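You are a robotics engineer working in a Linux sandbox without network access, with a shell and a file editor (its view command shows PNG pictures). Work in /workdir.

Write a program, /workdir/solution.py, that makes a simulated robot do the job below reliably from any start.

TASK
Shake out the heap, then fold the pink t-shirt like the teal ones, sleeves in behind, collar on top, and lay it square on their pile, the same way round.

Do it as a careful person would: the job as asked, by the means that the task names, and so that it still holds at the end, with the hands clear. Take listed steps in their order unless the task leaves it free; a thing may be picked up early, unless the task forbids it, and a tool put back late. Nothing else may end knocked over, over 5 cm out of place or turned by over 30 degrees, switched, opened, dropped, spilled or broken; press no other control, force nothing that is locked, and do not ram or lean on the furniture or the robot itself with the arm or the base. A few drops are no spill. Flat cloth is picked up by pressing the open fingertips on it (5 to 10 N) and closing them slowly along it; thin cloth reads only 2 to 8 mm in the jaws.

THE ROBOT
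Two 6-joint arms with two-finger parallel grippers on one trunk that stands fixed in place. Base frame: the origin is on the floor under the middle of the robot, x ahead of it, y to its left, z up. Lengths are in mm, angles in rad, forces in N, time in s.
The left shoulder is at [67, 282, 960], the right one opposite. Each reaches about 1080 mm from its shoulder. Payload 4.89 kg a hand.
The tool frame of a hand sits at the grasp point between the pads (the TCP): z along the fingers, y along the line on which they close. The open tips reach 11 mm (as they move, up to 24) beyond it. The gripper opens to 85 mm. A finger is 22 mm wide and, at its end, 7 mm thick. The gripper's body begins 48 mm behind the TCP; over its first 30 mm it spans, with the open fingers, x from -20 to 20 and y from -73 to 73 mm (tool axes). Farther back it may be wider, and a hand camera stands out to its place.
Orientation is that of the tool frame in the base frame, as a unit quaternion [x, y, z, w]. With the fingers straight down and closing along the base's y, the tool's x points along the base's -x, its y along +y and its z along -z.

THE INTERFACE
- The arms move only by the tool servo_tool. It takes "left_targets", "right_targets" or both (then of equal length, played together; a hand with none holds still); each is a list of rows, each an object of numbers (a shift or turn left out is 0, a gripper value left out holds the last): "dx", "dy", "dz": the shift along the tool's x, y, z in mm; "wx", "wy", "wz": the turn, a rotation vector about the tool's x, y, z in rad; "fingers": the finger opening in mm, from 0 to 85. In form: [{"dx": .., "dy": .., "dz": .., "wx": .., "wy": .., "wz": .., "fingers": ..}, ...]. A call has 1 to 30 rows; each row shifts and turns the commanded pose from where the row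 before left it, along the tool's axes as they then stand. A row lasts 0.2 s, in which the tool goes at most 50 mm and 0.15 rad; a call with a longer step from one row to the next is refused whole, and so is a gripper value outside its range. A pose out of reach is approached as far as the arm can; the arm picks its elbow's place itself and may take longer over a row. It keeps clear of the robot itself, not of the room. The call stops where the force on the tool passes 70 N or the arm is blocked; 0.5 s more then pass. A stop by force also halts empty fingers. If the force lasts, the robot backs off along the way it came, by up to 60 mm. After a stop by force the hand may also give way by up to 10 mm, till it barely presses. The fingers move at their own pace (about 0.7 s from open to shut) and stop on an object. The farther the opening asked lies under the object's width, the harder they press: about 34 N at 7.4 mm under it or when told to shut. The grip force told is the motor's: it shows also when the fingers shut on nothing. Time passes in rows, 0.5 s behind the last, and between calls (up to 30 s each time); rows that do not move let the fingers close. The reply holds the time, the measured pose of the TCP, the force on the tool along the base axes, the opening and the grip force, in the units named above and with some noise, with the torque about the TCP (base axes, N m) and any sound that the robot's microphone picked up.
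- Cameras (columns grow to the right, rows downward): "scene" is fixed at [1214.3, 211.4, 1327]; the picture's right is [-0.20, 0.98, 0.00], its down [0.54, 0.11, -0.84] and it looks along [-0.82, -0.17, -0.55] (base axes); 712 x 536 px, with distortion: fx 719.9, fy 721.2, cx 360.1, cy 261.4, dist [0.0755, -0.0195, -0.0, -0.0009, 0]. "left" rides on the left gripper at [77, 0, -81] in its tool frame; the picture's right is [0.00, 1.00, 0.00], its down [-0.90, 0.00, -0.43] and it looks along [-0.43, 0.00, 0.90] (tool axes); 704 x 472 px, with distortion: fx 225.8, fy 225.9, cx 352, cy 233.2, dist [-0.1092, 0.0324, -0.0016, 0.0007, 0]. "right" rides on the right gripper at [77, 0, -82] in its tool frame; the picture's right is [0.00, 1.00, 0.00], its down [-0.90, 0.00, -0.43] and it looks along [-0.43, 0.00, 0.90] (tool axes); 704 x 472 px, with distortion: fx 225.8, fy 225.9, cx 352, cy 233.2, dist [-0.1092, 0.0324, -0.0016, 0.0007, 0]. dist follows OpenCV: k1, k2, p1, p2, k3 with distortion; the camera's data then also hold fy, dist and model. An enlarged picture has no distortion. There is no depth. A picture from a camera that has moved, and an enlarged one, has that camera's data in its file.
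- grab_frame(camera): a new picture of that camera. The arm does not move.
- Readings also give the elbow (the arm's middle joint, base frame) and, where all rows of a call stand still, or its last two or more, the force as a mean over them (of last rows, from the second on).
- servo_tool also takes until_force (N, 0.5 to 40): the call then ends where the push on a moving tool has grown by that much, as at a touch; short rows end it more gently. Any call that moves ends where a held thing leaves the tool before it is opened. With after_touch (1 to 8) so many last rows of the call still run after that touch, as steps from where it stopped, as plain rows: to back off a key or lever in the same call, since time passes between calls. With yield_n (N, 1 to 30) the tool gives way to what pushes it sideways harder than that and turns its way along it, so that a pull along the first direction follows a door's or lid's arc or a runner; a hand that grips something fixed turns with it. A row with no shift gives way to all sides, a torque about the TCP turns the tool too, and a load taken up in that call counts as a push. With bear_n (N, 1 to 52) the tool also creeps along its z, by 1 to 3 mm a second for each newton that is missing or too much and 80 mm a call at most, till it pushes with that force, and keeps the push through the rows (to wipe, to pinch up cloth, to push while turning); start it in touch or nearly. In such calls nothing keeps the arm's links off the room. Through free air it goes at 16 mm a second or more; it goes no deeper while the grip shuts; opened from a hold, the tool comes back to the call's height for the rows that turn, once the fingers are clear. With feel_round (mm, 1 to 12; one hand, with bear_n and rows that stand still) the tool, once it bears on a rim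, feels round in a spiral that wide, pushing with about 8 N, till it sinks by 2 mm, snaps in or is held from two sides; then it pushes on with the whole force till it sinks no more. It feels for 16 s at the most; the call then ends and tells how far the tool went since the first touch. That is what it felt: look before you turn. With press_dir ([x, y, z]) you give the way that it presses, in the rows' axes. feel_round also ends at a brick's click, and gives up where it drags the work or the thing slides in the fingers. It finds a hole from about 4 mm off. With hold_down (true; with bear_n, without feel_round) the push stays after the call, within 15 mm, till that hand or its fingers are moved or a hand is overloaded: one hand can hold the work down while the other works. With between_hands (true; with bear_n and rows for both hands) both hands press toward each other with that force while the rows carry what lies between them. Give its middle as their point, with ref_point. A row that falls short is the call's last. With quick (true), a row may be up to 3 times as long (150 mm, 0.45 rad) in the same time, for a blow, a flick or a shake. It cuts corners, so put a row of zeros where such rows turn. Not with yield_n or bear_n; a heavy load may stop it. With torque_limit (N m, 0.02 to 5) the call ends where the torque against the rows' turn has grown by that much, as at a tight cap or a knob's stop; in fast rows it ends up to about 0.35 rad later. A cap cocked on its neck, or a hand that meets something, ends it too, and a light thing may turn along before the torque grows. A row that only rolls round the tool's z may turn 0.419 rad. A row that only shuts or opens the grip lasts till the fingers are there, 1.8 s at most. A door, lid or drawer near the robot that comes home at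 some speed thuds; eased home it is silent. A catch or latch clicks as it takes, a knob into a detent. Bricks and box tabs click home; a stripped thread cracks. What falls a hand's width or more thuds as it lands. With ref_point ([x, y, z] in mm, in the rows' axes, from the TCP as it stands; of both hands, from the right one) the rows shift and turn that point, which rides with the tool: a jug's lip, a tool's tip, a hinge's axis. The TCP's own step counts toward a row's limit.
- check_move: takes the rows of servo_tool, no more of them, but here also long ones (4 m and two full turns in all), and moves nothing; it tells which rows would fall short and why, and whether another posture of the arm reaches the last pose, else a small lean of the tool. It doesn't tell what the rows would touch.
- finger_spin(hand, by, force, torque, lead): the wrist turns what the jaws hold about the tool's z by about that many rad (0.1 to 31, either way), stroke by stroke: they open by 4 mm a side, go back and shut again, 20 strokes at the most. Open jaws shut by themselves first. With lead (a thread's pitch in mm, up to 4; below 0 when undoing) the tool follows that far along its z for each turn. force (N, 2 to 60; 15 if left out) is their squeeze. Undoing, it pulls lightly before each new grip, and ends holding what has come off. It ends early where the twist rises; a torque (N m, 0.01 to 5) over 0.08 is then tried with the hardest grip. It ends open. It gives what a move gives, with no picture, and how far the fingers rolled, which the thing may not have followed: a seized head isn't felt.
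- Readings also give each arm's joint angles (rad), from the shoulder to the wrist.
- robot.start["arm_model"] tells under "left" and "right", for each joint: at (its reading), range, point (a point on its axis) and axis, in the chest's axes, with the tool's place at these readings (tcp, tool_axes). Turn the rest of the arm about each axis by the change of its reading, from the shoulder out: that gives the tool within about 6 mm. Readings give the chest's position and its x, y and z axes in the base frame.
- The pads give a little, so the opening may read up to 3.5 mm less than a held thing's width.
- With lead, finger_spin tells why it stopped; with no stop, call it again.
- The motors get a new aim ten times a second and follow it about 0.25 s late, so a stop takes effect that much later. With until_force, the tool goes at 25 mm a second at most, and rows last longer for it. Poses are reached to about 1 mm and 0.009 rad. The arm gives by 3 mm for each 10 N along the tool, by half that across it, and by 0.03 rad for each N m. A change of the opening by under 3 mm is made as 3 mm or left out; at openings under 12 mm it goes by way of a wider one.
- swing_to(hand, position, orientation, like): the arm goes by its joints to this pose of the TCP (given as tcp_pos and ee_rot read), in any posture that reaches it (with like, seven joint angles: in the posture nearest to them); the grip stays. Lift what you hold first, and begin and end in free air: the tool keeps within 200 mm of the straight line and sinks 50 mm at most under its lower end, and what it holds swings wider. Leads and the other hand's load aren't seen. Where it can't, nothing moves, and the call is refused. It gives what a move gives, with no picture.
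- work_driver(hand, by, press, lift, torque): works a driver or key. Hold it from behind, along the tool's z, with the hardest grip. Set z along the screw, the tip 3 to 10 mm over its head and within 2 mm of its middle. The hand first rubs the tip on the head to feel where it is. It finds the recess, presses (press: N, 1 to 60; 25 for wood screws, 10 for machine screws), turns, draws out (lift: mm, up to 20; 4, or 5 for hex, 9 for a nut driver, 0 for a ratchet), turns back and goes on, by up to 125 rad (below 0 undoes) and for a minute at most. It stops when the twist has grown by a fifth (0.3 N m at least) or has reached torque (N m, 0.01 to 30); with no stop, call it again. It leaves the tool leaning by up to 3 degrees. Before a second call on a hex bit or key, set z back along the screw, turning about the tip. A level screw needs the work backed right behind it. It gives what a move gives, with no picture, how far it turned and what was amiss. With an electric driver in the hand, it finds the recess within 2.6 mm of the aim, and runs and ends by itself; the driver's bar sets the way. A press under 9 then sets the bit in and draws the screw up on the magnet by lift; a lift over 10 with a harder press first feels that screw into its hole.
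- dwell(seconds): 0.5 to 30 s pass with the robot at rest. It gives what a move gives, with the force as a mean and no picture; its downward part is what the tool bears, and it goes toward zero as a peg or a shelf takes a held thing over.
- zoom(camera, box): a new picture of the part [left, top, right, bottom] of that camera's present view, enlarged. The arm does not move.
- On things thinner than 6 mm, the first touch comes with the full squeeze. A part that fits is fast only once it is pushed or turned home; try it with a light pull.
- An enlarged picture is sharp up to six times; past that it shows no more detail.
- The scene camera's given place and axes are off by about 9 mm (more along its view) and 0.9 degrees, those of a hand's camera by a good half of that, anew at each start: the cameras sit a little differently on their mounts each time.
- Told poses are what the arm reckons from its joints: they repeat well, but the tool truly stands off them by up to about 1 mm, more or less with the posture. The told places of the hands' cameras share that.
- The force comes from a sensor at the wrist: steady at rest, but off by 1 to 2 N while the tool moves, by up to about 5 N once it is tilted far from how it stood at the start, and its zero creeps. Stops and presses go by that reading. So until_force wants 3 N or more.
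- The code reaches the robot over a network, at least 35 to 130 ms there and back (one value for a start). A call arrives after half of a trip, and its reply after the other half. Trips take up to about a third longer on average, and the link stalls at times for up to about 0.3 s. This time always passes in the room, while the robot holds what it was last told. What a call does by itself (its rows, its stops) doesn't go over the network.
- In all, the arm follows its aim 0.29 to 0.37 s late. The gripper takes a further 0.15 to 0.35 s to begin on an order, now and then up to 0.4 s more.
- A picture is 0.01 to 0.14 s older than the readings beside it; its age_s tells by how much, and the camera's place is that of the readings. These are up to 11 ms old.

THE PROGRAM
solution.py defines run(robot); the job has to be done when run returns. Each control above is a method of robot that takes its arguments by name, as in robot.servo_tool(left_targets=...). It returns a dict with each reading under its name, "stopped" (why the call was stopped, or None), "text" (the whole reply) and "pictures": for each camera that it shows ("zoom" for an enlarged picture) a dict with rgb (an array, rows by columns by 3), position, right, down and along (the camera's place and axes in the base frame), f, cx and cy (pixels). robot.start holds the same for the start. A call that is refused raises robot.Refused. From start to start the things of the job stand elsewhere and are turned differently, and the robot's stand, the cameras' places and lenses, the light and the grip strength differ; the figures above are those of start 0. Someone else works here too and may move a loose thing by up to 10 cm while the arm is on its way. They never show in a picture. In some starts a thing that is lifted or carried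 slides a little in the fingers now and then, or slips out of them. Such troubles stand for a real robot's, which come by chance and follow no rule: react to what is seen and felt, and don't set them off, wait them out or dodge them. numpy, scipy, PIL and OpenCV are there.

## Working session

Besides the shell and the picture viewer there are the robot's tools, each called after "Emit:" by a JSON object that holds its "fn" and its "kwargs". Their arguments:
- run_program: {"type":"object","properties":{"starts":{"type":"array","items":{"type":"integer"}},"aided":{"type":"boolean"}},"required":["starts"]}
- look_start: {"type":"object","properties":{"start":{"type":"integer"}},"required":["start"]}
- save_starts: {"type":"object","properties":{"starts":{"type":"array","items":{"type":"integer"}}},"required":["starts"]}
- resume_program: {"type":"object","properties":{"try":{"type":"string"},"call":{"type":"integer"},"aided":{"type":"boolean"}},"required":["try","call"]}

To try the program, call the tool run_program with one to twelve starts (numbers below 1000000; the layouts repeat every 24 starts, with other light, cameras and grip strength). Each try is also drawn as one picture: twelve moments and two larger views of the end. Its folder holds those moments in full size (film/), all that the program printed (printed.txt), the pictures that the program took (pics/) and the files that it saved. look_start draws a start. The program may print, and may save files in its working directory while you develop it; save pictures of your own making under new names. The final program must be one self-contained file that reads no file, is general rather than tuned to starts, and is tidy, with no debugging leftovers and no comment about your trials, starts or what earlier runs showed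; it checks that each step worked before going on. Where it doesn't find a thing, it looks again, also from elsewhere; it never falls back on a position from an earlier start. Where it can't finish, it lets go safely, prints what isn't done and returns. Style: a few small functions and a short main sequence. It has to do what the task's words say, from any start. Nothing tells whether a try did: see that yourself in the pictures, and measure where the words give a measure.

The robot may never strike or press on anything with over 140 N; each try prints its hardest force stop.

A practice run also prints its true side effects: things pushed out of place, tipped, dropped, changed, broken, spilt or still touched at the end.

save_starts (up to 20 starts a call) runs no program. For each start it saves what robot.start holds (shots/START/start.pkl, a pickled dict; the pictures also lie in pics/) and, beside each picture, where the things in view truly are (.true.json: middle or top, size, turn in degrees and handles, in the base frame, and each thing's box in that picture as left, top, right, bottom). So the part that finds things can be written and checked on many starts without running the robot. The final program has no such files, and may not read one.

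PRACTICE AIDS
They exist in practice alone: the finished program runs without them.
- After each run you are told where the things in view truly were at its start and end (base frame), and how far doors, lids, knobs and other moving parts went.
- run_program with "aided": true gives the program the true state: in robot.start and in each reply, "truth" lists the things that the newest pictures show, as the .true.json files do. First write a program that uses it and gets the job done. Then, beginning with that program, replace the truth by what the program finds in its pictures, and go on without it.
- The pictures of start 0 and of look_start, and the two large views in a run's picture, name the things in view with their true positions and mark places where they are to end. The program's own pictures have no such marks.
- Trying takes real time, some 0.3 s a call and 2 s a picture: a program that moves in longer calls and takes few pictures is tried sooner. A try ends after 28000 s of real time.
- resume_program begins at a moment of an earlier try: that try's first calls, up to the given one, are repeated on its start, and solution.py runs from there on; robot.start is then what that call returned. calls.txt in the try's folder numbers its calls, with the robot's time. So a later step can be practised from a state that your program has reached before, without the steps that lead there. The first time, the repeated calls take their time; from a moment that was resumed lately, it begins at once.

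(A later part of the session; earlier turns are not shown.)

View /tmp/m.png

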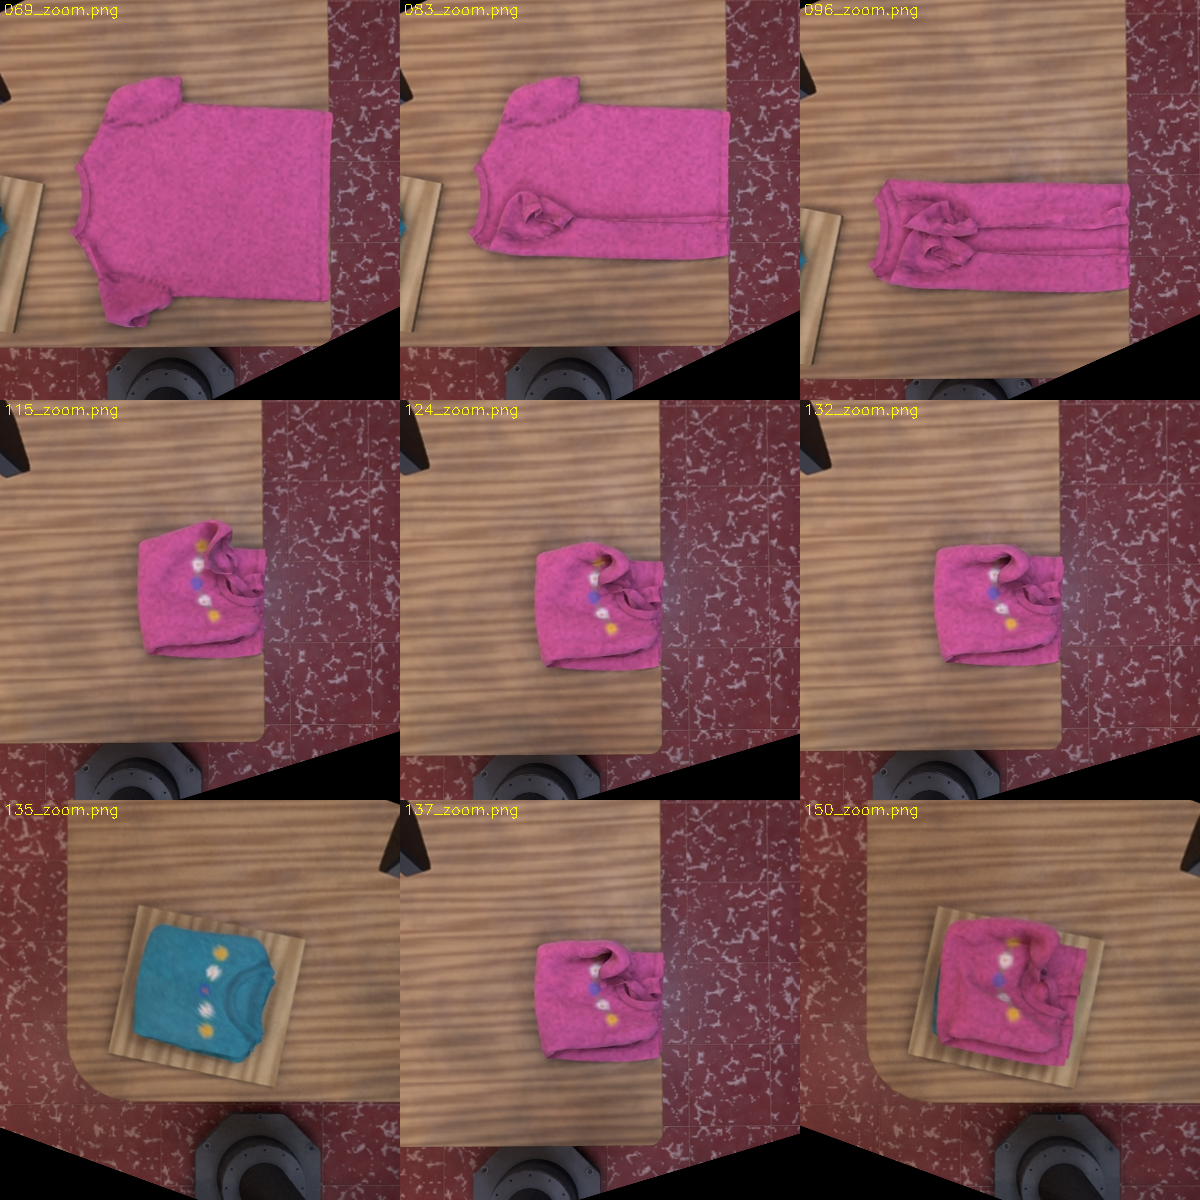

